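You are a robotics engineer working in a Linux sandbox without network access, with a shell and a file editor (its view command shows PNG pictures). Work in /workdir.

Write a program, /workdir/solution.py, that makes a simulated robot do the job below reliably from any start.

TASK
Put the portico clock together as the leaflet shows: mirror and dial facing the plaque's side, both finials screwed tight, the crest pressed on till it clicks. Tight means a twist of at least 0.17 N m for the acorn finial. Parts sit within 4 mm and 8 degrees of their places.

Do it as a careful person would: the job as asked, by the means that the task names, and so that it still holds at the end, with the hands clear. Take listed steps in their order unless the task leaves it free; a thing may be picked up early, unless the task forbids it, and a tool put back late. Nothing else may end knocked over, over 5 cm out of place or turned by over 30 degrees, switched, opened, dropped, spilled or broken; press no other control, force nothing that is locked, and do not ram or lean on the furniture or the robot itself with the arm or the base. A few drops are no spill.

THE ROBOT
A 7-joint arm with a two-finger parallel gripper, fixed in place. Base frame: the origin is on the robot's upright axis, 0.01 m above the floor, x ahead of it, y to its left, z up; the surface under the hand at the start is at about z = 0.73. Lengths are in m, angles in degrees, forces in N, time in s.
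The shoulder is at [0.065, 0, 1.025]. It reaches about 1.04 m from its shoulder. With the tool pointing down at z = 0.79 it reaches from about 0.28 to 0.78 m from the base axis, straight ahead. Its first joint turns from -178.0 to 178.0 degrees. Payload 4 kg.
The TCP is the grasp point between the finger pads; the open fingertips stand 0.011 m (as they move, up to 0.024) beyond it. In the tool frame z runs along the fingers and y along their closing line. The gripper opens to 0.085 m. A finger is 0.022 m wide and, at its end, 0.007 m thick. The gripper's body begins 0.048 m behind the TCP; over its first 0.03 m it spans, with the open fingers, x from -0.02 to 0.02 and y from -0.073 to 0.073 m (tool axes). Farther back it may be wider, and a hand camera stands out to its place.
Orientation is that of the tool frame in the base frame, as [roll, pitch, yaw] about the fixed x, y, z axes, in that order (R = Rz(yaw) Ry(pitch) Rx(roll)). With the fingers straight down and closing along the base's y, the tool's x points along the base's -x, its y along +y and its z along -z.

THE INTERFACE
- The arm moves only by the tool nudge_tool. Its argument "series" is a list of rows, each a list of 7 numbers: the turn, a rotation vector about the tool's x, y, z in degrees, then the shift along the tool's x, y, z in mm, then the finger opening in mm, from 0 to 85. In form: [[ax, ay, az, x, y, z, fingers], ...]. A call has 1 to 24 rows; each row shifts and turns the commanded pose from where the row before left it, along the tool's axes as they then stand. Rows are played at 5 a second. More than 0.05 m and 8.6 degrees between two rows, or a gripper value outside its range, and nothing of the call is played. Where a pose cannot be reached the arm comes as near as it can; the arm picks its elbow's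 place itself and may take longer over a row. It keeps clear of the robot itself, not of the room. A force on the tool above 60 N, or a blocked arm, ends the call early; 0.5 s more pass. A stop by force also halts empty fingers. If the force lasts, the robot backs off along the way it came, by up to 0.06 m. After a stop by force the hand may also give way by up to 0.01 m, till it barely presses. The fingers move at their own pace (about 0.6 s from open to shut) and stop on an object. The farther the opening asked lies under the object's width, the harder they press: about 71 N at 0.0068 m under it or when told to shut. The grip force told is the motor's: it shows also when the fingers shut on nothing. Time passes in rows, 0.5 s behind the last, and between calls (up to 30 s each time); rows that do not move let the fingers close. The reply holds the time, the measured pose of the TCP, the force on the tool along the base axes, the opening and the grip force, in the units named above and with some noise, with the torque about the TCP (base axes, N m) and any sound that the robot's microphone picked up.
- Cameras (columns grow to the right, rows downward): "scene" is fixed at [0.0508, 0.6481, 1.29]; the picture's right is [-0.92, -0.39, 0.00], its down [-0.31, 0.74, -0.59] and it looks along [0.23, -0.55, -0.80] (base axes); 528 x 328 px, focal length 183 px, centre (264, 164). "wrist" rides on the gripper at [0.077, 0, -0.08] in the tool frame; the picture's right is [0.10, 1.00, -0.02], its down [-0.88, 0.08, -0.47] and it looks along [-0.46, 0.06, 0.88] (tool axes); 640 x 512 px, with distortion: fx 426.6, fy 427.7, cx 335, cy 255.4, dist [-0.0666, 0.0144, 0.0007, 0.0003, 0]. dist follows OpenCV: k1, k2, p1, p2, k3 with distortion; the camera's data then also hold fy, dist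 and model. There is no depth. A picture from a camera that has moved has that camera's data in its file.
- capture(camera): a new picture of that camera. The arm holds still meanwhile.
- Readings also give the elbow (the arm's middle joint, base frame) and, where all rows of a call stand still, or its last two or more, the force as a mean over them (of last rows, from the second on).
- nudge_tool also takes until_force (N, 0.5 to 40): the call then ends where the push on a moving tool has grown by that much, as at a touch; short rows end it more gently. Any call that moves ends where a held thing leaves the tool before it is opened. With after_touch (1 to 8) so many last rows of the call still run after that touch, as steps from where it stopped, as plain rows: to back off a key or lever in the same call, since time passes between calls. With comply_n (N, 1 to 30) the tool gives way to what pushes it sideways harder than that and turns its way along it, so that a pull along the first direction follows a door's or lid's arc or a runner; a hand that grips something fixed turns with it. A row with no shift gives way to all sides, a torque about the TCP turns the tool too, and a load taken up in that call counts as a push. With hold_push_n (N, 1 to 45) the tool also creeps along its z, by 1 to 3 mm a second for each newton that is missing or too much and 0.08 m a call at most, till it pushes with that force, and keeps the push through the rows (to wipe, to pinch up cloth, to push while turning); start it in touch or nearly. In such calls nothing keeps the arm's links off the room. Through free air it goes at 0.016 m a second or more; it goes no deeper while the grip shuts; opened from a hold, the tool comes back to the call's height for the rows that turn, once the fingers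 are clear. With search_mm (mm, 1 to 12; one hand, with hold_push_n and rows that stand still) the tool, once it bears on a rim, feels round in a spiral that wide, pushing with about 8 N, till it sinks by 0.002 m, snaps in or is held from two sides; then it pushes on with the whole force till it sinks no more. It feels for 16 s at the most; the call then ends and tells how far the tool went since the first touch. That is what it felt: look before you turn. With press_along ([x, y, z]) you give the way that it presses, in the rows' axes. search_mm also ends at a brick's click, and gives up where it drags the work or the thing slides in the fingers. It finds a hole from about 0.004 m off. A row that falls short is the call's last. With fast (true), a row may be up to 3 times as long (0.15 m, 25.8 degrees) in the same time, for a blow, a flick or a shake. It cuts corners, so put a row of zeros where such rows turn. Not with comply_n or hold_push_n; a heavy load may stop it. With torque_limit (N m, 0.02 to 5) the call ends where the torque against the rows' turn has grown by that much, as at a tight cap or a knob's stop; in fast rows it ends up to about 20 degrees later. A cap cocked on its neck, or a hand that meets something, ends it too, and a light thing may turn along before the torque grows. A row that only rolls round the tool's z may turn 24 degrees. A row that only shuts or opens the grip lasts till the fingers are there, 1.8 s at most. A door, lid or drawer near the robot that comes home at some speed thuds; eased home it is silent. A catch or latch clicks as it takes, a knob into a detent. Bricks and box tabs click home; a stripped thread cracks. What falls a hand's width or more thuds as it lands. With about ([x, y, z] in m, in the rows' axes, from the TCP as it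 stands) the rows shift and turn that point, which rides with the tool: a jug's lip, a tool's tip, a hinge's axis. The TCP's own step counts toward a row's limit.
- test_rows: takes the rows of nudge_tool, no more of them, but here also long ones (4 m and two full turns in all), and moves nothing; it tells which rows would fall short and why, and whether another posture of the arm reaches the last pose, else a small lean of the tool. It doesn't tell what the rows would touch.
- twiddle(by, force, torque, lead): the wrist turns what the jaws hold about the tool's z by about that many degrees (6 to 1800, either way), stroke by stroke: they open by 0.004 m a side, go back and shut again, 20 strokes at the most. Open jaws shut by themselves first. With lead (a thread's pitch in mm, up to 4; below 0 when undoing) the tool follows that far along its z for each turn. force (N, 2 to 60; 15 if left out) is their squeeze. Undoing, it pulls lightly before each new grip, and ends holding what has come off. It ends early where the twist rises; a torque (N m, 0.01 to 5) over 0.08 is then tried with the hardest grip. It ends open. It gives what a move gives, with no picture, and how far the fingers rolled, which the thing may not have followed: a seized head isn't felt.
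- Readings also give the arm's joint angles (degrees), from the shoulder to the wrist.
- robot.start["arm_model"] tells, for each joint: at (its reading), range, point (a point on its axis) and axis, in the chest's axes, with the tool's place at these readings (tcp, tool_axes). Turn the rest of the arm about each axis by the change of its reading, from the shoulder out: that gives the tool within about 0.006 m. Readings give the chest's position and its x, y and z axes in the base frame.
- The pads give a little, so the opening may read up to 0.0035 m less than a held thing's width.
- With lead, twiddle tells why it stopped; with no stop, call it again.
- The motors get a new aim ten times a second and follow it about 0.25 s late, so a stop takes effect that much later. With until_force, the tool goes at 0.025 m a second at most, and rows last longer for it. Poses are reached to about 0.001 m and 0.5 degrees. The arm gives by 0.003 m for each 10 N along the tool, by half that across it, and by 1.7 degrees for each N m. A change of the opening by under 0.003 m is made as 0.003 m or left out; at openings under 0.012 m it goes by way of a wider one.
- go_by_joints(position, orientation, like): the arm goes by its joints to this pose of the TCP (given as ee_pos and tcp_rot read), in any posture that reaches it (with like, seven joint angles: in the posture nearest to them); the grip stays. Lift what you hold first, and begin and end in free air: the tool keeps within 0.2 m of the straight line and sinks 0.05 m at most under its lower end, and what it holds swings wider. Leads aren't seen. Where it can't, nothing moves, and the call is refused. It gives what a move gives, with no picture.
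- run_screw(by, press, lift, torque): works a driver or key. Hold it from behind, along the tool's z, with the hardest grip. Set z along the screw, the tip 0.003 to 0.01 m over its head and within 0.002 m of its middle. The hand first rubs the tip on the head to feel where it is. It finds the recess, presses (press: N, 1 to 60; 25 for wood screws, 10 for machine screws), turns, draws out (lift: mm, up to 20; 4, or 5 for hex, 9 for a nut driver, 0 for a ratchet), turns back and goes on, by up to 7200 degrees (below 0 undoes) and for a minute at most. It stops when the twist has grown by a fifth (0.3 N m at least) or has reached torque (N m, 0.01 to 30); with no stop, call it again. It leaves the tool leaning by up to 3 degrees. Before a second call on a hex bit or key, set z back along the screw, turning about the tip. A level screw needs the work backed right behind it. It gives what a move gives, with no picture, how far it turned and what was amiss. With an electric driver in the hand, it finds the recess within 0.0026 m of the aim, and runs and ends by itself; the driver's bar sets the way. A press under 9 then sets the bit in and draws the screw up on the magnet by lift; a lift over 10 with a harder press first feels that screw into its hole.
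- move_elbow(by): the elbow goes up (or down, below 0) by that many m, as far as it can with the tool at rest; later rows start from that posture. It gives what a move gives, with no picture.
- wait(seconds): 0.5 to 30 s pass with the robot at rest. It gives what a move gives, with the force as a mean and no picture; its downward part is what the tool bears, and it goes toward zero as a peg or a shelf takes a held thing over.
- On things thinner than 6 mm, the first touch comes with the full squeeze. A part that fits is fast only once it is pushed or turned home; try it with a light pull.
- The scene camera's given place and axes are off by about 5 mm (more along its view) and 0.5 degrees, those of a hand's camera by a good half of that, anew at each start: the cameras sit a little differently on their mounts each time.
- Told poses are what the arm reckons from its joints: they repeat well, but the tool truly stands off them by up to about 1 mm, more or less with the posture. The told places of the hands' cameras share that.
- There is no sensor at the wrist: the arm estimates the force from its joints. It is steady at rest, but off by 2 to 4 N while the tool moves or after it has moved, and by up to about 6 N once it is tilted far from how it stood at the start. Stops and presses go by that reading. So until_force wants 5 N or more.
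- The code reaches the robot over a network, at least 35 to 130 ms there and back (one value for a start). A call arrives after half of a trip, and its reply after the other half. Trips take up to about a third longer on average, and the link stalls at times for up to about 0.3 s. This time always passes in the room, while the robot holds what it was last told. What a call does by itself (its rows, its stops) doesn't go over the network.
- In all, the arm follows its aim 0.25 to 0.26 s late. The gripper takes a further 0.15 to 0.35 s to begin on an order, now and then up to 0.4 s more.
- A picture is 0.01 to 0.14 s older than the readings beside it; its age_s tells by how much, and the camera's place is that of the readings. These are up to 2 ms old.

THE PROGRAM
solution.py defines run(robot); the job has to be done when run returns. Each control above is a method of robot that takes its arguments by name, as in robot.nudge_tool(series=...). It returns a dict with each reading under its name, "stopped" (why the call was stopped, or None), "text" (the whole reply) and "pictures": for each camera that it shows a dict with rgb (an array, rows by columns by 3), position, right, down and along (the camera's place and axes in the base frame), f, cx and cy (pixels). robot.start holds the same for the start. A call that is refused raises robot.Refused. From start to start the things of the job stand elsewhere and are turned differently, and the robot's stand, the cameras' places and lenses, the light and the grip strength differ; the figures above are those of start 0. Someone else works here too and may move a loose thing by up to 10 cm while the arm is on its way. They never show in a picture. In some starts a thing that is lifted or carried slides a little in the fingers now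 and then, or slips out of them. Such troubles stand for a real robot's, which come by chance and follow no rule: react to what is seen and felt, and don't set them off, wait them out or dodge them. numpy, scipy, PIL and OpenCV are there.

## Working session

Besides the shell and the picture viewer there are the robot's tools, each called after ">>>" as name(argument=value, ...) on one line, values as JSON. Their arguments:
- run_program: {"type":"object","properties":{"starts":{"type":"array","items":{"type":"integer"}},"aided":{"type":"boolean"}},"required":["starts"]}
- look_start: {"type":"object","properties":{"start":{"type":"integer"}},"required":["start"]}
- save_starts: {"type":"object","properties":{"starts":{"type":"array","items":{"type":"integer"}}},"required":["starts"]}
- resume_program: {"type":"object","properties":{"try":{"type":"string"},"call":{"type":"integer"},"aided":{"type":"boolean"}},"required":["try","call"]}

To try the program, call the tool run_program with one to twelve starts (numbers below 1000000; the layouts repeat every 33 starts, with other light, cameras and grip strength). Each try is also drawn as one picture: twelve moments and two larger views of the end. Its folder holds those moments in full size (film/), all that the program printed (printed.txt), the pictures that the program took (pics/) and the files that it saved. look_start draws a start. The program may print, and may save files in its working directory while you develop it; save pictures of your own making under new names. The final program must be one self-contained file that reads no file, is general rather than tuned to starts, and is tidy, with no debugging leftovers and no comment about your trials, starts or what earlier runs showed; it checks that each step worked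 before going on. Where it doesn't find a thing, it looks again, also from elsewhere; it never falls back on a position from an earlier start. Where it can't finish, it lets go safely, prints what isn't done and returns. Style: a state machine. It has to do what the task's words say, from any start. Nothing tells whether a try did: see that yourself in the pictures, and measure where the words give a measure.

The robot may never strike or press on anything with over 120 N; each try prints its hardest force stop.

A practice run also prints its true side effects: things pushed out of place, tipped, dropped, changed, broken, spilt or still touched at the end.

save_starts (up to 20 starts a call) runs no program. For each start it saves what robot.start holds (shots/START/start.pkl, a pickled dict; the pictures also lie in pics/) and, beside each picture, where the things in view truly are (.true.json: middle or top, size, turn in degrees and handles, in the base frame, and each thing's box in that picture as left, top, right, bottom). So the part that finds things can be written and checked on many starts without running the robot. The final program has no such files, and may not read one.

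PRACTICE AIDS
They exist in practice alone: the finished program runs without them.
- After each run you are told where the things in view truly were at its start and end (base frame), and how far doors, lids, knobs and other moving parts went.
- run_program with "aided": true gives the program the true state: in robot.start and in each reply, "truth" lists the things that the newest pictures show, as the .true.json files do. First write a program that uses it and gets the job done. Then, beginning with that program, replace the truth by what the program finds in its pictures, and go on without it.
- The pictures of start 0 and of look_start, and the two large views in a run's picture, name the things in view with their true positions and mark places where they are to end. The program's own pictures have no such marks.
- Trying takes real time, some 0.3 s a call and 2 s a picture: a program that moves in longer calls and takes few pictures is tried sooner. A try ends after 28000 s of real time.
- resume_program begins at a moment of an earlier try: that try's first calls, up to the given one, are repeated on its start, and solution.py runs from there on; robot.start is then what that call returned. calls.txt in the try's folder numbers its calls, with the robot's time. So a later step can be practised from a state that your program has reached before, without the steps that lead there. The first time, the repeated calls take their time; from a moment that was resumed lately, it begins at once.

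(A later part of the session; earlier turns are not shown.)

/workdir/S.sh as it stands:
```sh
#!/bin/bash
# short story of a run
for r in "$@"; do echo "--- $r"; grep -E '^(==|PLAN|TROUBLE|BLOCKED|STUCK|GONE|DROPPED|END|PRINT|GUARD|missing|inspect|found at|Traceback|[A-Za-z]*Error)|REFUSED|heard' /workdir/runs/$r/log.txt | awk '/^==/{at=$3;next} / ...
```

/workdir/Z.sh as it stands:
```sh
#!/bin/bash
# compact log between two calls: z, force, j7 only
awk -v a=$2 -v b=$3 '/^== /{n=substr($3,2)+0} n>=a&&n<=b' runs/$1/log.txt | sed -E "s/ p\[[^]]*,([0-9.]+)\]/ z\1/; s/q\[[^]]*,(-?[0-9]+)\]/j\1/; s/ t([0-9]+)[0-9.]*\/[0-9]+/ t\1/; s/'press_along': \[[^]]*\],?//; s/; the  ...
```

>>> run_program(starts=[145,147,148,149,150,151,152,153,154], aided=true)

```text
start 145: the program ran to its end; ended at 1402 s after 571 calls; force stops 0; side effects: none; picture: runs/024_start145/film.png
truly, at the start (base frame, m): clock plinth middle [0.569, 0.283, 0.819], turned 138.0 degrees; round column base middle [0.253, 0.325, 0.743], turned -114.0 degrees; alabaster column middle [0.488, 0.502, 0.776], turned -8.0 degrees; square capital middle [0.808, -0.096, 0.743], turned 19.0 degrees; round column base middle [0.341, 0.401, 0.743], turned 45.0 degrees; alabaster column middle [0.775, 0.168, 0.776], turned 22.0 degrees; square capital middle [0.593, -0.064, 0.743], turned -111.0 degrees; clock bridge middle [0.355, 0.192, 0.763], turned -37.0 degrees; clock mirror middle [0.365, 0.481, 0.806], turned 133.0 degrees; blue urn middle [0.42, 0.579, 0.764], turned -144.0 degrees; clock drum middle [0.508, 0.098, 0.789], turned -107.0 degrees; acorn finial middle [0.473, 0.222, 0.746], turned 159.0 degrees; acorn finial middle [0.659, -0.038, 0.746], turned -123.0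 degrees; pine cone crest middle [0.552, 0.016, 0.746], turned 78.0 degrees; mirror holder middle [0.396, 0.472, 0.753], turned -44.0 degrees; bridge rest middle [0.385, 0.132, 0.743], turned -48.0 degrees
truly, at the end (base frame, m): clock plinth middle [0.504, 0.266, 0.819], turned 84.0 degrees; alabaster column middle [0.496, 0.189, 0.824], turned -39.0 degrees; clock bridge middle [0.504, 0.266, 0.894], turned 84.0 degrees; clock drum middle [0.503, 0.266, 0.949], turned 84.0 degrees; acorn finial middle [0.511, 0.342, 0.912], turned 174.0 degrees; acorn finial middle [0.496, 0.189, 0.912], turned -89.0 degrees; pine cone crest middle [0.503, 0.266, 1.014], turned -160.0 degrees; bridge rest middle [0.385, 0.132, 0.743], turned -48.0 degrees; leaflet middle [0.725, 0.472, 0.878], turned -49.0 degrees; movement holder middle [0.702, 0.061, 0.75], turned -20.0 degrees
0 left

start 147: the program ran to its end; ended at 1487 s after 599 calls; force stops 0; side effects: none; picture: runs/024_start147/film.png
truly, at the start (base frame, m): clock plinth middle [0.313, 0.537, 0.82], turned 62.0 degrees; round column base middle [0.016, 0.603, 0.751], turned -48.0 degrees; alabaster column middle [0.143, 0.473, 0.78], turned -96.0 degrees; square capital middle [0.004, 0.467, 0.751], turned -46.0 degrees; round column base middle [0.403, 0.228, 0.751], turned -12.0 degrees; alabaster column middle [0.608, 0.22, 0.78], turned -38.0 degrees; square capital middle [0.524, 0.234, 0.751], turned 60.0 degrees; clock bridge middle [0.196, 0.294, 0.765], turned -33.0 degrees; clock mirror middle [0.147, 0.739, 0.808], turned 161.0 degrees; blue urn middle [0.127, 0.601, 0.769], turned -112.0 degrees; clock drum middle [0.485, 0.113, 0.793], turned 167.0 degrees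; acorn finial middle [-0.026, 0.686, 0.753], turned -43.0 degrees; acorn finial middle [0.394, 0.32, 0.753], turned -60.0 degrees; pine cone crest middle [0.287, 0.377, 0.753], turned 163.0 degrees; bridge rest middle [0.203, 0.358, 0.75], turned -49.0 degrees
truly, at the end (base frame, m): clock plinth middle [0.317, 0.53, 0.82], turned 27.0 degrees; round column base middle [0.255, 0.498, 0.78], turned 58.0 degrees; alabaster column middle [0.255, 0.498, 0.824], turned -130.0 degrees; round column base middle [0.379, 0.562, 0.78], turned -95.0 degrees; clock bridge middle [0.317, 0.53, 0.889], turned 27.0 degrees; clock mirror middle [0.309, 0.545, 0.823], turned 27.0 degrees; clock drum middle [0.317, 0.53, 0.939], turned 27.0 degrees; acorn finial middle [0.254, 0.498, 0.905], turned -103.0 degrees; acorn finial middle [0.38, 0.562, 0.905], turned 64.0 degrees; pine cone crest middle [0.317, 0.53, 0.999], turned 121.0 degrees; leaflet middle [0.526, 0.701, 0.873], turned -32.0 degrees; movement holder middle [0.489, 0.421, 0.757], turned 9.0 degrees; bridge rest middle [0.203, 0.359, 0.75], turned -48.0 degrees
0 left

start 148: the program ran to its end; ended at 2153 s after 847 calls; force stops 0; side effects: portico crest on the floor; picture: runs/024_start148/film.png
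truly, at the start (base frame, m): clock plinth middle [0.508, 0.311, 0.827], turned -63.0 degrees; round column base middle [0.571, 0.474, 0.755], turned -46.0 degrees; alabaster column middle [0.265, 0.42, 0.786], turned 14.0 degrees; square capital middle [0.182, 0.508, 0.755], turned -43.0 degrees; round column base middle [0.631, -0.004, 0.755], turned 159.0 degrees; alabaster column middle [0.451, 0.191, 0.786], turned 171.0 degrees; square capital middle [0.731, 0.004, 0.755], turned -19.0 degrees; clock bridge middle [0.358, 0.329, 0.775], turned 96.0 degrees; clock mirror middle [0.293, 0.554, 0.814], turned 150.0 degrees; blue urn middle [0.49, 0.579, 0.775], turned -43.0 degrees; clock drum middle [0.585, 0.186, 0.799], turned -137.0 degrees; acorn finial middle [0.574, 0.397, 0.757], turned 69.0 degrees; acorn finial middle [0.702, 0.378, 0.758], turned -120.0 degrees; pine cone crest middle [0.726, -0.041, 0.757], turned 75.0 degrees; movement holder middle [0.76, 0.156, 0.762], turned -77.0 degrees; bridge rest middle [0.362, 0.311, 0.754], turned -54.0 degrees
truly, at the end (base frame, m): clock plinth middle [0.509, 0.31, 0.827], turned -64.0 degrees; round column base middle [0.478, 0.376, 0.786], turned 135.0 degrees; alabaster column middle [0.478, 0.376, 0.832], turned 164.0 degrees; round column base middle [0.541, 0.244, 0.786], turned 22.0 degrees; alabaster column middle [0.541, 0.244, 0.832], turned 56.0 degrees; clock bridge middle [0.509, 0.311, 0.898], turned -64.0 degrees; clock mirror middle [0.527, 0.319, 0.83], turned -64.0 degrees; blue urn middle [0.493, 0.303, 0.806], turned 148.0 degrees; clock drum middle [0.509, 0.311, 0.95], turned -64.0 degrees; acorn finial middle [0.478, 0.376, 0.915], turned 17.0 degrees; acorn finial middle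 [0.541, 0.244, 0.915], turned -118.0 degrees
1 left

start 149: the program ran to its end; ended at 2077 s after 820 calls; force stops 0; side effects: none; picture: runs/024_start149/film.png
truly, at the start (base frame, m): clock plinth middle [0.562, 0.473, 0.823], turned 136.0 degrees; round column base middle [0.429, 0.366, 0.749], turned 164.0 degrees; alabaster column middle [0.396, 0.489, 0.781], turned -118.0 degrees; square capital middle [0.575, 0.183, 0.749], turned 121.0 degrees; round column base middle [0.222, 0.446, 0.749], turned 94.0 degrees; alabaster column middle [0.814, 0.117, 0.781], turned 114.0 degrees; square capital middle [0.743, 0.409, 0.749], turned -59.0 degrees; clock bridge middle [0.51, 0.274, 0.754], turned -135.0 degrees; clock mirror middle [0.286, 0.639, 0.81], turned 134.0 degrees; blue urn middle [0.199, 0.487, 0.753], turned -130.0 degrees; clock drum middle [0.663, 0.108, 0.794], turned -166.0 degrees; acorn finial middle [0.135, 0.665, 0.752], turned 113.0 degrees; acorn finial middle [0.538, 0.125, 0.752], turned -83.0 degrees; pine cone crest middle [0.627, 0.039, 0.751], turned -120.0 degrees; bridge rest middle [0.355, 0.311, 0.748], turned -55.0 degrees; mirror holder middle [0.313, 0.61, 0.759], turned -46.0 degrees
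truly, at the end (base frame, m): clock plinth middle [0.527, 0.435, 0.823], turned 134.0 degrees; round column base middle [0.579, 0.38, 0.781], turned 37.0 degrees; clock bridge middle [0.526, 0.435, 0.897], turned -46.0 degrees; clock mirror middle [0.512, 0.42, 0.826], turned 134.0 degrees; clock drum middle [0.526, 0.436, 0.95], turned 133.0 degrees; acorn finial middle [0.475, 0.489, 0.914], turned -118.0 degrees; acorn finial middle [0.579, 0.381, 0.914], turned 114.0 degrees; pine cone crest middle [0.526, 0.436, 1.014], turned 134.0 degrees; bridge rest middle [0.355, 0.311, 0.748], turned -55.0 degrees
0 left

start 150: the program ran to its end; ended at 1400 s after 522 calls; force stops 0; side effects: none; picture: runs/024_start150/film.png
truly, at the start (base frame, m): clock plinth middle [0.47, 0.402, 0.81], turned -67.0 degrees; round column base middle [0.231, 0.436, 0.74], turned 41.0 degrees; alabaster column middle [0.303, 0.733, 0.77], turned 42.0 degrees; square capital middle [0.145, 0.447, 0.74], turned -46.0 degrees; round column base middle [0.53, 0.153, 0.74], turned 138.0 degrees; alabaster column middle [0.449, 0.118, 0.77], turned 171.0 degrees; square capital middle [0.491, 0.028, 0.74], turned 36.0 degrees; clock bridge middle [0.299, 0.258, 0.757], turned 172.0 degrees; clock mirror middle [0.229, 0.627, 0.797], turned 127.0 degrees; blue urn middle [0.148, 0.335, 0.759], turned -179.0 degrees; clock drum middle [0.666, 0.151, 0.797], turned -18.0 degrees; acorn finial middle [0.082, 0.506, 0.742], turned 133.0 degrees; acorn finial middle [0.47, 0.238, 0.742], turned 106.0 degrees; pine cone crest middle [0.698, 0.244, 0.742], turned 14.0 degrees; bridge rest middle [0.299, 0.238, 0.74], turned -47.0 degrees; mirror holder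 middle [0.251, 0.597, 0.749], turned -53.0 degrees
truly, at the end (base frame, m): clock plinth middle [0.457, 0.411, 0.81], turned -63.0 degrees; round column base middle [0.445, 0.474, 0.77], turned -98.0 degrees; square capital middle [0.145, 0.447, 0.74], turned -46.0 degrees; round column base middle [0.49, 0.349, 0.77], turned 146.0 degrees; alabaster column middle [0.449, 0.118, 0.77], turned 171.0 degrees; square capital middle [0.491, 0.028, 0.74], turned 36.0 degrees; clock bridge middle [0.299, 0.258, 0.757], turned 172.0 degrees; clock mirror middle [0.477, 0.421, 0.812], turned -63.0 degrees; blue urn middle [0.443, 0.404, 0.79], turned 179.0 degrees; clock drum middle [0.666, 0.151, 0.797], turned -18.0 degrees; acorn finial middle [0.082, 0.506, 0.742], turned 133.0 degrees; acorn finial middle [0.47, 0.238, 0.742], turned 106.0 degrees; pine cone crest middle [0.698, 0.244, 0.742], turned 14.0 degrees; mirror holder middle [0.251, 0.598, 0.749], turned -53.0 degrees; leaflet middle [0.653, 0.568, 0.861], turned -56.0 degrees; bridge rest middle [0.299, 0.238, 0.74], turned -47.0 degrees
10 left

start 151: the program ran to its end; ended at 565 s after 253 calls; force stops 0; side effects: portico urn on the floor; picture: runs/024_start151/film.png
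truly, at the start (base frame, m): clock plinth middle [0.61, 0.334, 0.825], turned -1.0 degrees; round column base middle [0.828, 0.167, 0.749], turned 2.0 degrees; alabaster column middle [0.608, 0.598, 0.781], turned 142.0 degrees; square capital middle [0.622, 0.177, 0.749], turned -68.0 degrees; round column base middle [0.334, 0.419, 0.749], turned 100.0 degrees; alabaster column middle [0.646, 0.127, 0.781], turned -134.0 degrees; square capital middle [0.699, -0.13, 0.749], turned -1.0 degrees; clock bridge middle [0.408, 0.221, 0.769], turned -66.0 degrees; clock mirror middle [0.442, 0.565, 0.812], turned 120.0 degrees; blue urn middle [0.273, 0.404, 0.77], turned 136.0 degrees; clock drum middle [0.686, 0.034, 0.795], turned 64.0 degrees; acorn finial middle [0.437, 0.432, 0.752], turned -85.0 degrees; acorn finial middle [0.514, 0.084, 0.752], turned -71.0 degrees; pine cone crest middle [0.79, -0.06, 0.751], turned 9.0 degrees; bridge rest middle [0.442, 0.187, 0.748], turned -48.0 degrees
truly, at the end (base frame, m): clock plinth middle [0.58, 0.313, 0.825], turned -22.0 degrees; round column base middle [0.828, 0.167, 0.749], turned 2.0 degrees; alabaster column middle [0.608, 0.598, 0.781], turned 142.0 degrees; square capital middle [0.622, 0.177, 0.749], turned -68.0 degrees; round column base middle [0.332, 0.425, 0.749], turned 107.0 degrees; alabaster column middle [0.646, 0.127, 0.781], turned -134.0 degrees; square capital middle [0.699, -0.13, 0.749], turned -1.0 degrees; clock bridge middle [0.408, 0.221, 0.769], turned -66.0 degrees; clock mirror middle [0.442, 0.565, 0.812], turned 120.0 degrees; clock drum middle [0.686, 0.034, 0.795], turned 64.0 degrees; acorn finial middle [0.437, 0.432, 0.752], turned -85.0 degrees; acorn finial middle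 [0.514, 0.084, 0.752], turned -71.0 degrees; pine cone crest middle [0.79, -0.06, 0.751], turned 9.0 degrees; movement holder middle [0.773, 0.09, 0.756], turned -58.0 degrees
13 left

start 152: the program ran to its end; ended at 1403 s after 529 calls; force stops 0; side effects: none; picture: runs/024_start152/film.png
truly, at the start (base frame, m): clock plinth middle [0.309, 0.452, 0.824], turned -22.0 degrees; round column base middle [0.458, 0.187, 0.753], turned -73.0 degrees; alabaster column middle [-0.081, 0.598, 0.783], turned -74.0 degrees; square capital middle [0.005, 0.553, 0.753], turned -165.0 degrees; round column base middle [0.528, 0.135, 0.753], turned 122.0 degrees; alabaster column middle [0.478, 0.077, 0.783], turned -6.0 degrees; square capital middle [0.177, 0.712, 0.753], turned 133.0 degrees; clock bridge middle [0.11, 0.374, 0.768], turned -35.0 degrees; clock mirror middle [0.107, 0.68, 0.812], turned 133.0 degrees; blue urn middle [0.037, 0.576, 0.772], turned 126.0 degrees; clock drum middle [0.514, 0.189, 0.796], turned -148.0 degrees; acorn finial middle [0.3, 0.193, 0.755], turned -116.0 degrees; pine cone crest middle [0.411, 0.222, 0.755], turned 89.0 degrees; bridge rest middle [0.207, 0.337, 0.752], turned -37.0 degrees; movement holder middle [0.576, 0.297, 0.759], turned -42.0 degrees
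truly, at the end (base frame, m): clock plinth middle [0.311, 0.453, 0.824], turned -22.0 degrees; round column base middle [0.379, 0.426, 0.783], turned 116.0 degrees; alabaster column middle [0.245, 0.481, 0.829], turned -154.0 degrees; round column base middle [0.245, 0.481, 0.783], turned -43.0 degrees; alabaster column middle [0.379, 0.426, 0.829], turned 89.0 degrees; clock bridge middle [0.312, 0.453, 0.895], turned 158.0 degrees; clock mirror middle [0.319, 0.472, 0.827], turned -22.0 degrees; blue urn middle [0.305, 0.438, 0.804], turned -83.0 degrees; clock drum middle [0.311, 0.453, 0.946], turned -22.0 degrees; acorn finial middle [0.244, 0.481, 0.912], turned 101.0 degrees; acorn finial middle [0.378, 0.426, 0.912], turned -155.0 degrees; pine cone crest middle [0.311, 0.453, 1.008], turned 157.0 degrees; bridge rest middle [0.207, 0.337, 0.752], turned -37.0 degrees
0 left

start 153: the program ran to its end; ended at 1125 s after 450 calls; force stops 0; side effects: none; picture: runs/024_start153/film.png
truly, at the start (base frame, m): clock plinth middle [0.375, 0.531, 0.829], turned -120.0 degrees; round column base middle [0.235, 0.282, 0.757], turned -115.0 degrees; alabaster column middle [0.213, 0.539, 0.788], turned -65.0 degrees; square capital middle [0.183, 0.618, 0.757], turned -128.0 degrees; round column base middle [0.475, 0.18, 0.757], turned 86.0 degrees; alabaster column middle [0.37, 0.188, 0.788], turned -50.0 degrees; square capital middle [0.412, 0.261, 0.757], turned -121.0 degrees; clock bridge middle [0.259, 0.347, 0.777], turned -32.0 degrees; clock mirror middle [0.176, 0.679, 0.817], turned 156.0 degrees; blue urn middle [0.049, 0.523, 0.777], turned -92.0 degrees; clock drum middle [0.722, 0.192, 0.801], turned 63.0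 degrees; acorn finial middle [0.488, 0.48, 0.76], turned 58.0 degrees; acorn finial middle [0.554, 0.182, 0.76], turned 77.0 degrees; pine cone crest middle [0.512, 0.278, 0.76], turned 65.0 degrees; bridge rest middle [0.259, 0.347, 0.757], turned -32.0 degrees
truly, at the end (base frame, m): clock plinth middle [0.356, 0.501, 0.829], turned -128.0 degrees; round column base middle [0.225, 0.321, 0.764], turned 117.0 degrees; alabaster column middle [0.213, 0.539, 0.788], turned -65.0 degrees; square capital middle [0.183, 0.618, 0.757], turned -128.0 degrees; round column base middle [0.312, 0.442, 0.788], turned -109.0 degrees; square capital middle [0.354, 0.249, 0.757], turned -119.0 degrees; clock bridge middle [0.26, 0.349, 0.777], turned -32.0 degrees; clock mirror middle [0.373, 0.487, 0.832], turned -128.0 degrees; blue urn middle [0.343, 0.511, 0.809], turned -167.0 degrees; clock drum middle [0.722, 0.192, 0.801], turned 63.0 degrees; acorn finial middle [0.489, 0.479, 0.76], turned 13.0 degrees; acorn finial middle [0.554, 0.182, 0.76], turned 77.0 degrees; pine cone crest middle [0.512, 0.278, 0.76], turned 65.0 degrees; bridge rest middle [0.26, 0.347, 0.757], turned -32.0 degrees; movement holder middle [0.649, 0.363, 0.764], turned -24.0 degrees; mirror holder middle [0.216, 0.675, 0.767], turned -38.0 degrees
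10 left

start 154: the program ran to its end; ended at 1366 s after 507 calls; force stops 0; side effects: none; picture: runs/024_start154/film.png
truly, at the start (base frame, m): clock plinth middle [0.564, 0.331, 0.815], turned 61.0 degrees; round column base middle [0.119, 0.644, 0.742], turned 75.0 degrees; alabaster column middle [0.26, 0.579, 0.773], turned 86.0 degrees; square capital middle [0.699, 0.087, 0.742], turned -21.0 degrees; round column base middle [0.201, 0.421, 0.742], turned -113.0 degrees; alabaster column middle [0.58, 0.119, 0.773], turned -123.0 degrees; square capital middle [0.664, 0.135, 0.742], turned 46.0 degrees; clock bridge middle [0.313, 0.355, 0.758], turned 144.0 degrees; clock mirror middle [0.382, 0.542, 0.802], turned 133.0 degrees; blue urn middle [0.074, 0.416, 0.762], turned -179.0 degrees; clock drum middle [0.82, 0.151, 0.786], turned 82.0 degrees; acorn finial middle [0.243, 0.289, 0.744], turned -20.0 degrees; acorn finial middle [0.698, 0.386, 0.744], turned -75.0 degrees; pine cone crest middle [0.501, 0.533, 0.744], turned -134.0 degrees; bridge rest middle [0.355, 0.332, 0.741], turned 15.0 degrees; mirror holder middle [0.409, 0.514, 0.752], turned -47.0 degrees
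truly, at the end (base frame, m): clock plinth middle [0.559, 0.32, 0.815], turned 60.0 degrees; round column base middle [0.545, 0.159, 0.742], turned 92.0 degrees; alabaster column middle [0.26, 0.579, 0.773], turned 86.0 degrees; square capital middle [0.699, 0.087, 0.742], turned -21.0 degrees; round column base middle [0.522, 0.256, 0.773], turned 151.0 degrees; alabaster column middle [0.543, 0.091, 0.745], turned -51.0 degrees; square capital middle [0.664, 0.135, 0.742], turned 46.0 degrees; clock bridge middle [0.313, 0.355, 0.758], turned 144.0 degrees; clock mirror middle [0.542, 0.33, 0.818], turned 60.0 degrees; blue urn middle [0.574, 0.311, 0.794], turned 111.0 degrees; clock drum middle [0.82, 0.151, 0.786], turned 82.0 degrees; acorn finial middle [0.243, 0.289, 0.744], turned -20.0 degrees; acorn finial middle [0.698, 0.386, 0.744], turned -75.0 degrees; pine cone crest middle [0.501, 0.533, 0.744], turned -134.0 degrees; movement holder middle [0.703, 0.226, 0.749], turned -47.0 degrees; bridge rest middle [0.355, 0.332, 0.741], turned 15.0 degrees
11 left
```

```bash
cd /workdir && ./S.sh 024_start145 024_start147 024_start148 024_start149 024_start150 024_start151 024_start152 024_start153 024_start154 | cut -c1-260
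```

```text
--- 024_start145
  @0 missing [] holders 2
 urn mirror base column capital
  @213 DROPPED
  @213 TROUBLE CARRY the part slipped out of the fingers
 capital bridge S14.1 S14.1 finial<finial,102,> finial
  @328 DROPPED
 R@328
  @328 TROUBLE CARRY nudge_tool was refused: the rows must be a list of 1 to 24 entries
 B I0.64
  @366 TROUBLE CHECK the finial isnt fast yet
 finial I0.62 finial<finial,102,> finial B drum I0.58 crest [#564 snap]
  @568 PRINT The clock is put together.
  @568 END 0 left; calls 569 sim 1401.9 real 3103 cpu 150 rss 340
--- 024_start147
  @0 missing [] holders 3
 urn<plinth,0,> urn mirror base column capital bridge finial<finial,102,> finial B finial<finial,102,> finial R@358 B I0.66
  @412 TROUBLE CHECK the finial isnt fast yet
 finial R@443 I0.64 drum
  @475 DROPPED
 [#476 thud]
  @475 TROUBLE CARRY the part slipped out of the fingers
 drum crest<crest,83,> crest
  @546 DROPPED
 [#547 thud]
  @546 TROUBLE CARRY the part slipped out of the fingers
 crest<crest,91,> crest [#580 snap]
  @584 PRINT The clock is put together.
  @584 END 0 left; calls 585 sim 1486.8 real 2743 cpu 169 rss 336
--- 024_start148
  @0 missing [] holders 2
 urn mirror I0.51 base base<drum,0,>
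  @146 TROUBLE PICK the drum isnt where it was seen
 base<drum,0,>
  @163 DROPPED
 [#164 thud]
  @163 TROUBLE CARRY the part slipped out of the fingers
 base column
  @209 DROPPED
 [#210 thud]
  @209 TROUBLE CARRY the part slipped out of the fingers
 column capital bridge S13.7 S13.7 finial<finial,102,>
  @356 TROUBLE CARRY the part slipped out of the fingers
 finial<finial,102,>
  @382 TROUBLE CARRY the part slipped out of the fingers
 finial<finial,102,>
  @403 TROUBLE CARRY the part slipped out of the fingers
 finial<finial,102,> finial F
  @447 TROUBLE INSERT the finial didnt find its rod or socket
 B finial<finial,102,> [#494 thud ]
  @493 TROUBLE CARRY the part slipped out of the fingers
 finial<finial,102,>
  @518 DROPPED
  @518 TROUBLE CARRY the part slipped out of the fingers
 finial<finial,102,> finial
  @579 TROUBLE CARRY the part slipped out of the fingers
 finial<None> R@589
  @589 missing [] holders 3
 finial B drum B F crest [#709 thud ]
  @707 TROUBLE CARRY the part slipped out of the fingers
 [#710 thud] crest<None>
  @721 missing [crest] holders 3
 crest<None>
  @760 missing [crest] holders 3
 crest<None>
  @800 missing [crest] holders 3
 crest<None>
  @839 PRINT Not done: crest
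  @839 END 1 left; calls 840 sim 2153.2 real 3496 cpu 395 rss 418
--- 024_start149
  @0 missing [] holders 3
 urn<bridge,0,> urn<plinth,0,> urn R@103
  @103 DROPPED
  @103 TROUBLE CARRY the part slipped out of the fingers
 I0.77 mirror base<column,0,> base column
  @252 DROPPED
 [#253 thud]
  @252 TROUBLE CARRY the part slipped out of the fingers
 column S3.0 S2.9 I0.67 capital bridge
  @361 TROUBLE LIFT the part slipped out of the fingers
 R@363 bridge
  @385 DROPPED
 [#386 thud]
  @385 TROUBLE CARRY the part slipped out of the fingers
 bridge<bridge,180,>
  @401 TROUBLE PICK the fingers met something on their way to the bridge
 bridge<bridge,177,>
  @413 TROUBLE PICK the bridge isnt where it was seen
 bridge<bridge,177,>
  @421 TROUBLE PICK the bridge isnt where it was seen
  @425 missing [] holders 3
 bridge S14.1 S14.1 finial<finial,102,>
  @501 TROUBLE CARRY the part slipped out of the fingers
 finial<finial,102,> finial B I0.66 finial<finial,102,> [#634 thud ]
  @633 TROUBLE CARRY the part slipped out of the fingers
 finial<finial,102,> finial B drum
  @710 TROUBLE PICK the drum isnt where it was seen
 drum
  @720 TROUBLE PICK the drum isnt where it was seen
 drum I0.56 crest I0.72
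  @785 TROUBLE CHECK the crest isnt fast yet
 crest [#802 snap ] I0.7
  @812 PRINT The clock is put together.
  @812 END 0 left; calls 813 sim 2076.7 real 3509 cpu 277 rss 357
--- 024_start150
  @0 missing [] holders 2
 urn mirror S4.9 S4.8 I0.81 base
  @123 DROPPED
 [#124 thud]
  @123 TROUBLE CARRY the part slipped out of the fingers
 base
  @163 TROUBLE PICK the base isnt where it was seen
 base
  @173 TROUBLE PICK the base isnt where it was seen
 base
  @180 TROUBLE PICK the base isnt where it was seen
 base
  @192 TROUBLE PICK the base isnt where it was seen
 base
  @200 TROUBLE PICK the base isnt where it was seen
  @205 missing [] holders 2
 base<None> base<base,160,> base<None>
  @267 missing [] holders 2
 base base<None>
  @319 missing [] holders 2
 base base<None> base base<base,180,> base B F S92.1 S91.4 I0.11
  @428 TROUBLE CHECK the base doesnt sit in its place
 base base<base,90,> base base<None> base
  @520 PRINT Not done: base, column, column, capital, capital, bridge, finial, finial, drum, crest
  @520 END 10 left; calls 521 sim 1399.8 real 2070 cpu 451 rss 393
--- 024_start151
  @0 missing [] holders 2
 urn<plinth,0,> urn
  @82 DROPPED
 [#83 thud,]
  @82 TROUBLE CARRY the part slipped out of the fingers
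 urn<None>
  @94 missing [urn, capital] holders 2
 urn<None>
  @133 missing [urn] holders 2
 urn<None>
  @172 missing [urn] holders 2
 urn<None>
  @212 missing [urn] holders 2
 urn<None>
  @251 PRINT Not done: urn, mirror, base, base, column, column, capital, capital, bridge, finial, finial, drum, crest
  @251 END 13 left; calls 252 sim 564.6 real 1060 cpu 263 rss 349
--- 024_start152
  @0 missing [] holders 3
 urn mirror base column capital bridge S11.6 finial<finial,102,> R@290 finial
  @314 DROPPED
 [#315 thud]
  @314 TROUBLE CARRY the part slipped out of the fingers
 R@317 finial B finial<finial,102,> finial B I0.69 drum crest [#508 snap] I0.71
  @518 PRINT The clock is put together.
  @518 END 0 left; calls 519 sim 1403.1 real 2750 cpu 154 rss 320
--- 024_start153
  @0 missing [] holders 2
 urn<plinth,0,> urn
  @83 DROPPED
 [#84 thud]
  @83 TROUBLE CARRY the part slipped out of the fingers
 R@86 urn I0.77 mirror S7.7 S7.6 I0.74 base
  @175 DROPPED
  @175 TROUBLE CARRY the part slipped out of the fingers
 base [#198 thud ]
  @197 TROUBLE CARRY the part slipped out of the fingers
 base<base,180,>
  @222 TROUBLE CARRY the part slipped out of the fingers
 base base<None>
  @265 missing [] holders 2
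 base<None>
  @310 missing [] holders 2
 base<None>
  @353 missing [] holders 2
 base<None>
  @399 missing [] holders 2
 base<None>
  @443 PRINT Not done: base, column, column, capital, capital, bridge, finial, finial, drum, crest
  @443 END 10 left; calls 444 sim 1124.7 real 1822 cpu 503 rss 423
--- 024_start154
  @0 missing [] holders 2
 urn<plinth,0,> urn mirror
  @110 DROPPED
  @110 TROUBLE CARRY the part slipped out of the fingers
 I0.65 base S4.8 S4.8 I0.57
  @148 TROUBLE CHECK the base doesnt sit in its place
 base B F S4.3 S4.1 I0.59
  @185 TROUBLE CHECK the base doesnt sit in its place
 base B F S4.4 S4.4 I0.57
  @226 TROUBLE CHECK the base doesnt sit in its place
 base S3.8 S3.8 I0.69
  @265 TROUBLE CHECK the base doesnt sit in its place
 base B F S4.0 S4.0 I0.54
  @298 TROUBLE CHECK the base doesnt sit in its place
  @316 missing [] holders 2
 base
  @361 TROUBLE PICK the base isnt where it was seen
 base base<base,180,> R@386 base base<base,180,> R@412 base B F S122.3 S122.1 I0.45
  @447 TROUBLE CHECK the base doesnt sit in its place
 base
  @464 TROUBLE PICK the base isnt where it was seen
 base
  @482 TROUBLE CARRY the hand has no room at the parts place as it holds it now
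  @486 TROUBLE CARRY no clear way leads there
  @495 TROUBLE CARRY no clear way leads there
  @497 TROUBLE CARRY no clear way leads there
  @499 TROUBLE CARRY no clear way leads there
  @499 PRINT Not done: base, base, column, column, capital, capital, bridge, finial, finial, drum, crest
  @499 END 11 left; calls 504 sim 1365.4 real 2080 cpu 359 rss 344
```

```bash
cd /workdir && for s in 145 147 148 149 152; do echo "--$s $(grep -m1 ^grip runs/024_start$s/log.txt | cut -d' ' -f4)"; grep -hE "^(twists|screwed|yaws)" runs/024_start$s/log.txt | awk '/^yaws/{gsub(/[][,]/,""); if(!n++){h=$2;f=$3;c=$4} d=($3-f+540)%360-180; printf "%d/%d/%d ", -(($2-h+540)%360-180), -d, -(($4-c+540)%360-180); next} /^twists/{n=0; gsub(/ +/," "); gsub(/0\./,"."); print "\n   " $0; next} {printf "s%s ",$3}'; done
```

```text
--145 29.9
s5.3 s3.3 s2.3 0/0/0 4/5/1 8/9/1 13/13/1 17/16/1 22/17/1 26/17/1 31/17/1 35/17/1 40/17/1 44/21/1 
   twists [-.18 -.17 -.23] [.05 .16 .25 .32 .14 .12 .08 .05 .26 .28] False
s1.6 0/0/0 4/0/0 9/1/0 13/1/0 18/1/0 22/1/0 27/5/0 31/9/0 36/14/0 40/18/3 45/23/8 
   twists [-.1 .07 -.16] [.03 .02 .12 .01 . .02 .04 .07 .25 .08] False
s-3.6 0/0/0 4/3/2 8/8/6 13/12/11 17/17/15 22/21/20 27/26/24 31/30/28 35/34/33 
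   twists [-.2 -.14 -.25] [.06 .18 .17 .11 .12 .25 .34 .41] True
s4.9 s1.9 s1.7 0/0/0 4/0/0 8/0/0 13/4/0 17/7/0 21/11/0 
   twists [-.27 -.33 -.23] [.1 .17 .17 .38 .41] True
--147 45.7
s4.2 s0.1 s-1.6 0/0/0 5/4/0 9/9/0 13/13/0 18/17/0 
   twists [.08 .07 .08] [.21 .25 .31 .43] True
s3.4 s-0.1 s-2.8 0/0/0 4/3/0 9/8/0 13/12/0 18/17/0 22/20/0 26/24/0 31/25/0 36/25/0 40/26/0 44/28/1 
   twists [.06 .02 .07] [.09 .11 .1 .15 .14 .19 .22 .1 .14 .27] False
s0.3 0/0/0 3/3/0 8/7/0 12/10/1 17/11/1 
   twists [.14 .19 .14] [.21 .34 .38 .44] True
--148 46.3
s5.3 s2.2 s1.9 0/0/0 4/5/0 9/9/0 13/13/0 18/17/0 
   twists [-.02 -.01 -.08] [.17 .17 .41 .43] True
s4.2 s2.3 s0.5 0/0/0 4/4/0 9/8/0 13/12/0 17/15/0 
   twists [-.02 .16 .09] [.06 .12 .44 .33] True
--149 48.1
s6.0 s2.9 s-0.0 0/0/0 4/3/0 9/3/0 13/5/0 18/9/0 22/13/0 27/18/0 31/22/0 36/27/0 40/30/0 45/34/0 
   twists [ .04 .03 -.03] [ .03 -. -. .15 .03 .06 .2 .13 .28 .31] False
s-1.4 0/0/0 4/3/0 8/3/0 13/3/0 17/3/0 
   twists [-.04 -.09 -.04] [.34 .36 .44 .26] True
s5.6 s2.2 s0.9 0/0/0 4/4/0 8/8/0 13/12/0 17/15/0 22/18/0 
   twists [-.03 -.06 -.09] [.06 .03 .29 .26 .42] True
--152 52.7
s5.8 s3.5 s2.2 0/0/0 4/4/0 9/9/0 13/13/0 17/17/0 22/22/0 26/26/0 
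   twists [.16 .22 .13] [.12 .27 .31 .06 .38 .5 ] True
s6.7 s5.6 s4.9 0/0/0 4/4/0 8/8/0 13/12/0 17/16/0 22/20/0 26/22/0 
   twists [.31 .16 .38] [.22 .25 .05 .26 .54 .71] True
```

```bash
cd /workdir && grep -E "truth plinth|^clock|^inspect|^seated|^glimpse" runs/024_start154/log.txt | head -16; ./Z.sh 024_start154 128 150 140 | head -40
```

```text
   truth plinth [0.3, -0.7, -1.1] tilt 0.2 0 yaw 60.9 61.0 
clock 0.53 [-1.5,-0.9,0.0,0.0,0.0,-0.1]
   truth plinth [1.0, 0.5, -2.2] tilt 0.0 0 yaw 69.3 69.0 
clock 0.54 [-1.1,0.6,-0.0,0.0,0.0,0.4]
   truth plinth [0.1, -0.3, -2.2] tilt 0.0 0 yaw 69.7 69.0 
seated at 0.8
clock 0.59 [-0.2,0.4,0.0,0.0,0.0,-0.3]
glimpse [0.2,-0.2,0.0,0.0,-0.0,2.9] 0.63
clock 0.51 [1.6,-0.5,0.0,0.0,0.0,0.3]
inspect [0.5,-1.1,2.6,-2.4,-0.2,-0.3] 0.65
clock 0.43 [3.8,-0.4,-0.0,0.0,0.0,-0.3]
   truth plinth [2.4, 4.4, -2.2] tilt 0.0 0 yaw 69.4 69.0 
seated at 4.4
clock 0.33 [-1.4,-0.1,0.0,0.0,0.0,0.1]
clock 0.51 [-2.6,0.7,0.0,0.0,0.0,-0.1]
inspect [-2.3,-0.4,3.5,-1.4,1.6,-2.9] 0.57
== LIFT @133
  #134 nudge7 {uf: 20} t307 z0.7884 F[1.0,0.7,-2.3] M-0.27 w33.2/68 j27 
== CARRY @134
  #135 nudge24  t313 z0.9164 F[-0.2,-0.5,-1.4] M-0.03 w33.2/68 j-14 
  #136 nudge18  t318 z0.9745 F[-0.3,1.0,0.6] M-0.19 w33.2/69 j-73 
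  #137 nudge2  t319 z0.9345 F[0.8,0.0,-1.7] M0.07 w33.2/69 j-64 
slip -0.0 0.61 | [0.2,0.4,-0.1,-0.0,0.0,0.0] 0.62 was 0.68
   truth base [2.2, 3.2, 0.3] tilt 0.3 1 yaw 114.7 -3.0 
clock 0.43 [3.8,-0.4,-0.0,0.0,0.0,-0.3]
   truth plinth [2.4, 4.4, -2.2] tilt 0.0 0 yaw 69.4 69.0 
== INSERT @138
  #139 nudge4 {uf: 8} t320 z0.9273 F[0.3,0.8,0.0] M-0.21 w33.2/68 j-63 
  #140 nudge2 {uf: 8} t322 z0.9244 F[0.5,1.4,-0.8] M-0.27 w33.2/69 j-63 
  #141 nudge11 {uf: 6} t324 z0.9143 F[1.3,0.3,-0.9] M0.01 w33.2/69 j-60 
entered -6.0 aside 0.4
  #142 nudge24 {uf: 10} t330 z0.7963 F[0.1,0.9,0.3] M-0.09 w33.2/69 j-36 
  #143 nudge1 {uf: 10} t330 z0.7925 F[-0.9,-0.3,0.5] M-0.27 w33.2/69 j-35 
  #144 nudge11 {uf: 6} t332 z0.7925 F[-0.2,0.8,0.7] M-0.31 w33.2/68 j-35 stopped in row 5: the force on the tool changed by as much as was a
STUCK at 4.8
  #145 nudge8 {push: 12,} t334 z0.7925 F[-2.83,-0.47,10.64] M-0.3 w33.2/69 j-35 
STUCK at 4.8
  #146 nudge8 {push: 12,'search_mm': 2} t351 z0.7921 F[-0.53,1.03,7.05] M-0.37 w33.2/68 j-32 the tool went since the first touch: [-0.0009,-
seated at 4.4
== RELEASE @146
  #147 nudge2  t353 z0.792 F[-0.5,0.89,0.24] M-0.39 w49.1/0 j-32 
  #148 nudge4  t354 z0.8254 F[-0.3,0.7,-0.9] M-0.16 w49.1/0 j-36 
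== CHECK @148
  #149 nudge5  t356 z0.876 F[-0.9,1.8,-0.7] M-0.46 w49.1/0 j-37 
  #151 nudge24  t361 z0.8439 F[0.6,-0.8,-1.0] M-0.1 w49.1/0 j24 
  #152 nudge9  t364 z0.8669 F[1.5,-0.5,-0.8] M0.09 w49.1/0 j44 
  #154 nudge6  t366 z0.8727 F[-0.1,-2.1,-1.6] M-0.08 w49.1/0 j56 
clock 0.33 [-1.4,-0.1,0.0,0.0,0.0,0.1]
  #156 nudge10  t369 z1.0603 F[0.6,0.7,-0.2] M-0.15 w49.1/0 j30 
  #158 nudge19  t375 z1.0102 F[-1.0,0.8,0.3] M-0.21 w49.1/0 j-26 
  #160 nudge24  t380 z0.9741 F[1.3,0.7,-1.9] M-0.29 w49.1/0 j44 
  #161 nudge4  t382 z1.0087 F[0.7,2.1,-0.2] M-0.47 w49.1/0 j57 
clock 0.51 [-2.6,0.7,0.0,0.0,0.0,-0.1]
inspect [-2.3,-0.4,3.5,-1.4,1.6,-2.9] 0.57
TROUBLE CHECK the base doesn't sit in its place
```

```bash
cd /workdir && for r in 020_start144 020_start133; do n=$(grep -m1 "== TIGHTEN" runs/$r/log.txt | grep -o '@[0-9]*' | tr -d @); ./Z.sh $r $((n-3)) $n 210 | tail -22; done; grep -h twidd runs/015_*/log.txt | sed -E 's/p\[[^]]*\] //; s/q\[[^]]*\]//; s/F\[[^]]*\]//; s/t[0-9.]+\/[0-9]+//' | grep -v "no stop" | cut -c1-260 | head -12
```

```text
== TIGHTEN @367
  #368 nudge2  t1021 z0.9292 F[-0.88,0.54,0.95] M0.19 w24.0/62 j-49 
  #369 nudge4 {push: 20,} t1022 z0.9292 F[-4.12,-1.91,16.38] M0.07 w24.0/62 j-49 
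  #370 nudge5 {push: 20,tl: 0.6} t1024 z0.9291 F[-4.1,-3.7,21.3] M0.32 w24.0/62 j-55 
  #371 nudge5 {push: 20,tl: 0.6} t1025 z0.9291 F[-4.0,-3.6,21.3] M0.44 w24.0/63 j-61 
  #372 nudge5 {push: 20,tl: 0.6} t1027 z0.9289 F[-3.4,-3.6,20.3] M0.67 w24.0/63 j-68 
  #373 nudge5 {push: 20,tl: 0.55} t1028 z0.9285 F[-3.6,-4.3,18.7] M0.68 w24.0/62 j-74 
  #374 nudge5 {push: 20,tl: 0.45} t1030 z0.928 F[-4.2,-5.4,19.5] M0.82 w24.4/63 j-80 
  #375 nudge5 {push: 20,tl: 0.42} t1032 z0.9276 F[-4.6,-3.7,20.4] M0.68 w24.4/63 j-87 
  #376 nudge4 {push: 2,} t1034 z0.9275 F[-1.2,-0.86,5.62] M0.3 w24.4/63 j-87 
== SCREW @348
  #349 twidd {'by': 900,'torque': 0.07,'lead': 1.25} t846 z0.9144 F[0.24,0.2,-0.19] M-0.09 w34.0/0 j-163 fingers rolled: 900.0 | strokes: 6
screwed to 5.7 False
  #350 twidd {'by': 900,'torque': 0.07,'lead': 1.25} t907 z0.9133 F[-1.82,0.41,-0.48] M-0.04 w32.8/0 j-176 fingers rolled: 740.0 | strokes: 5
screwed to 4.6 False
  #351 twidd {'by': 900,'torque': 0.07,'lead': 1.25} t958 z0.9126 F[-0.8,0.31,-0.41] M-0.08 w33.5/0 j-41 fingers rolled: 414.0 | strokes: 5 | stopped: the twist at the wrist rose to the torque asked for
screwed to 3.9 True
== TIGHTEN @351
  #352 nudge2  t959 z0.9126 F[-0.83,0.25,-0.34] M-0.11 w22.0/52 j-41 
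  #353 nudge4 {push: 20,} t961 z0.9126 F[-4.79,-2.33,15.57] M-0.09 w22.0/52 j-41 
  #354 nudge5 {push: 20,tl: 0.6} t963 z0.9127 F[-4.4,-1.6,18.3] M0.11 w22.0/52 j-47 
  #355 nudge5 {push: 20,tl: 0.6} t965 z0.9127 F[-5.5,-1.6,19.8] M0.09 w22.0/52 j-54 
  #356 nudge5 {push: 20,tl: 0.6} t966 z0.9126 F[-6.1,-2.0,18.7] M0.45 w22.0/52 j-60 
  #357 nudge5 {push: 20,tl: 0.55} t968 z0.9125 F[-4.8,-1.8,20.3] M0.38 w22.0/52 j-66 
  #358 nudge5 {push: 20,tl: 0.45} t970 z0.9121 F[-3.6,-0.3,18.0] M0.6 w22.0/51 j-72 
  #359 nudge5 {push: 20,tl: 0.42} t972 z0.9111 F[-4.1,-0.5,19.0] M0.59 w22.4/51 j-79 
  #360 nudge4 {push: 2,} t973 z0.9111 F[-0.19,1.55,5.38] M0.42 w22.4/52 j-79 
  #405 twidd {'by': 900,'torque': 0.3,'lead': 1.25}   w34.4/0  fingers rolled: 900.0 | strokes: 6
  #406 twidd {'by': 900,'torque': 0.3,'lead': 1.25}   w34.4/0  fingers rolled: 740.0 | strokes: 5
  #407 twidd {'by': 900,'torque': 0.3,'lead': 1.25}   w34.0/0  fingers rolled: 840.0 | strokes: 7
  #408 twidd {'by': 900,'torque': 0.3,'lead': 1.25}   w34.0/0  heard: thud | fingers rolled: 139.0 | strokes: 4 | stopped: the twist at the wrist rose to the torque asked for
  #409 twidd {'by': 900,'torque': 0.3,'lead': 1.25}   w33.2/0  fingers rolled: 1.0 | strokes: 2 | stopped: the twist at the wrist rose to the torque asked for
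  #354 twidd {'by': 900,'torque': 0.3,'lead': 1.25}   w33.3/0  fingers rolled: 900.0 | strokes: 6
  #355 twidd {'by': 900,'torque': 0.3,'lead': 1.25}   w34.0/0  fingers rolled: 750.0 | strokes: 5
  #356 twidd {'by': 900,'torque': 0.3,'lead': 1.25}   w33.3/0  fingers rolled: 296.0 | strokes: 4 | stopped: the twist at the wrist rose to the torque asked for
  #357 twidd {'by': 900,'torque': 0.3,'lead': 1.25}   w32.3/0  fingers rolled: 0.0 | strokes: 2 | stopped: the twist at the wrist rose to the torque asked for
  #549 twidd {'by': 900,'torque': 0.3,'lead': 1.25}   w32.6/0  fingers rolled: 900.0 | strokes: 6
  #550 twidd {'by': 900,'torque': 0.3,'lead': 1.25}   w32.6/0  fingers rolled: 740.0 | strokes: 5
  #551 twidd {'by': 900,'torque': 0.3,'lead': 1.25}   w32.6/0  fingers rolled: 302.0 | strokes: 4 | stopped: the twist at the wrist rose to the torque asked for
```

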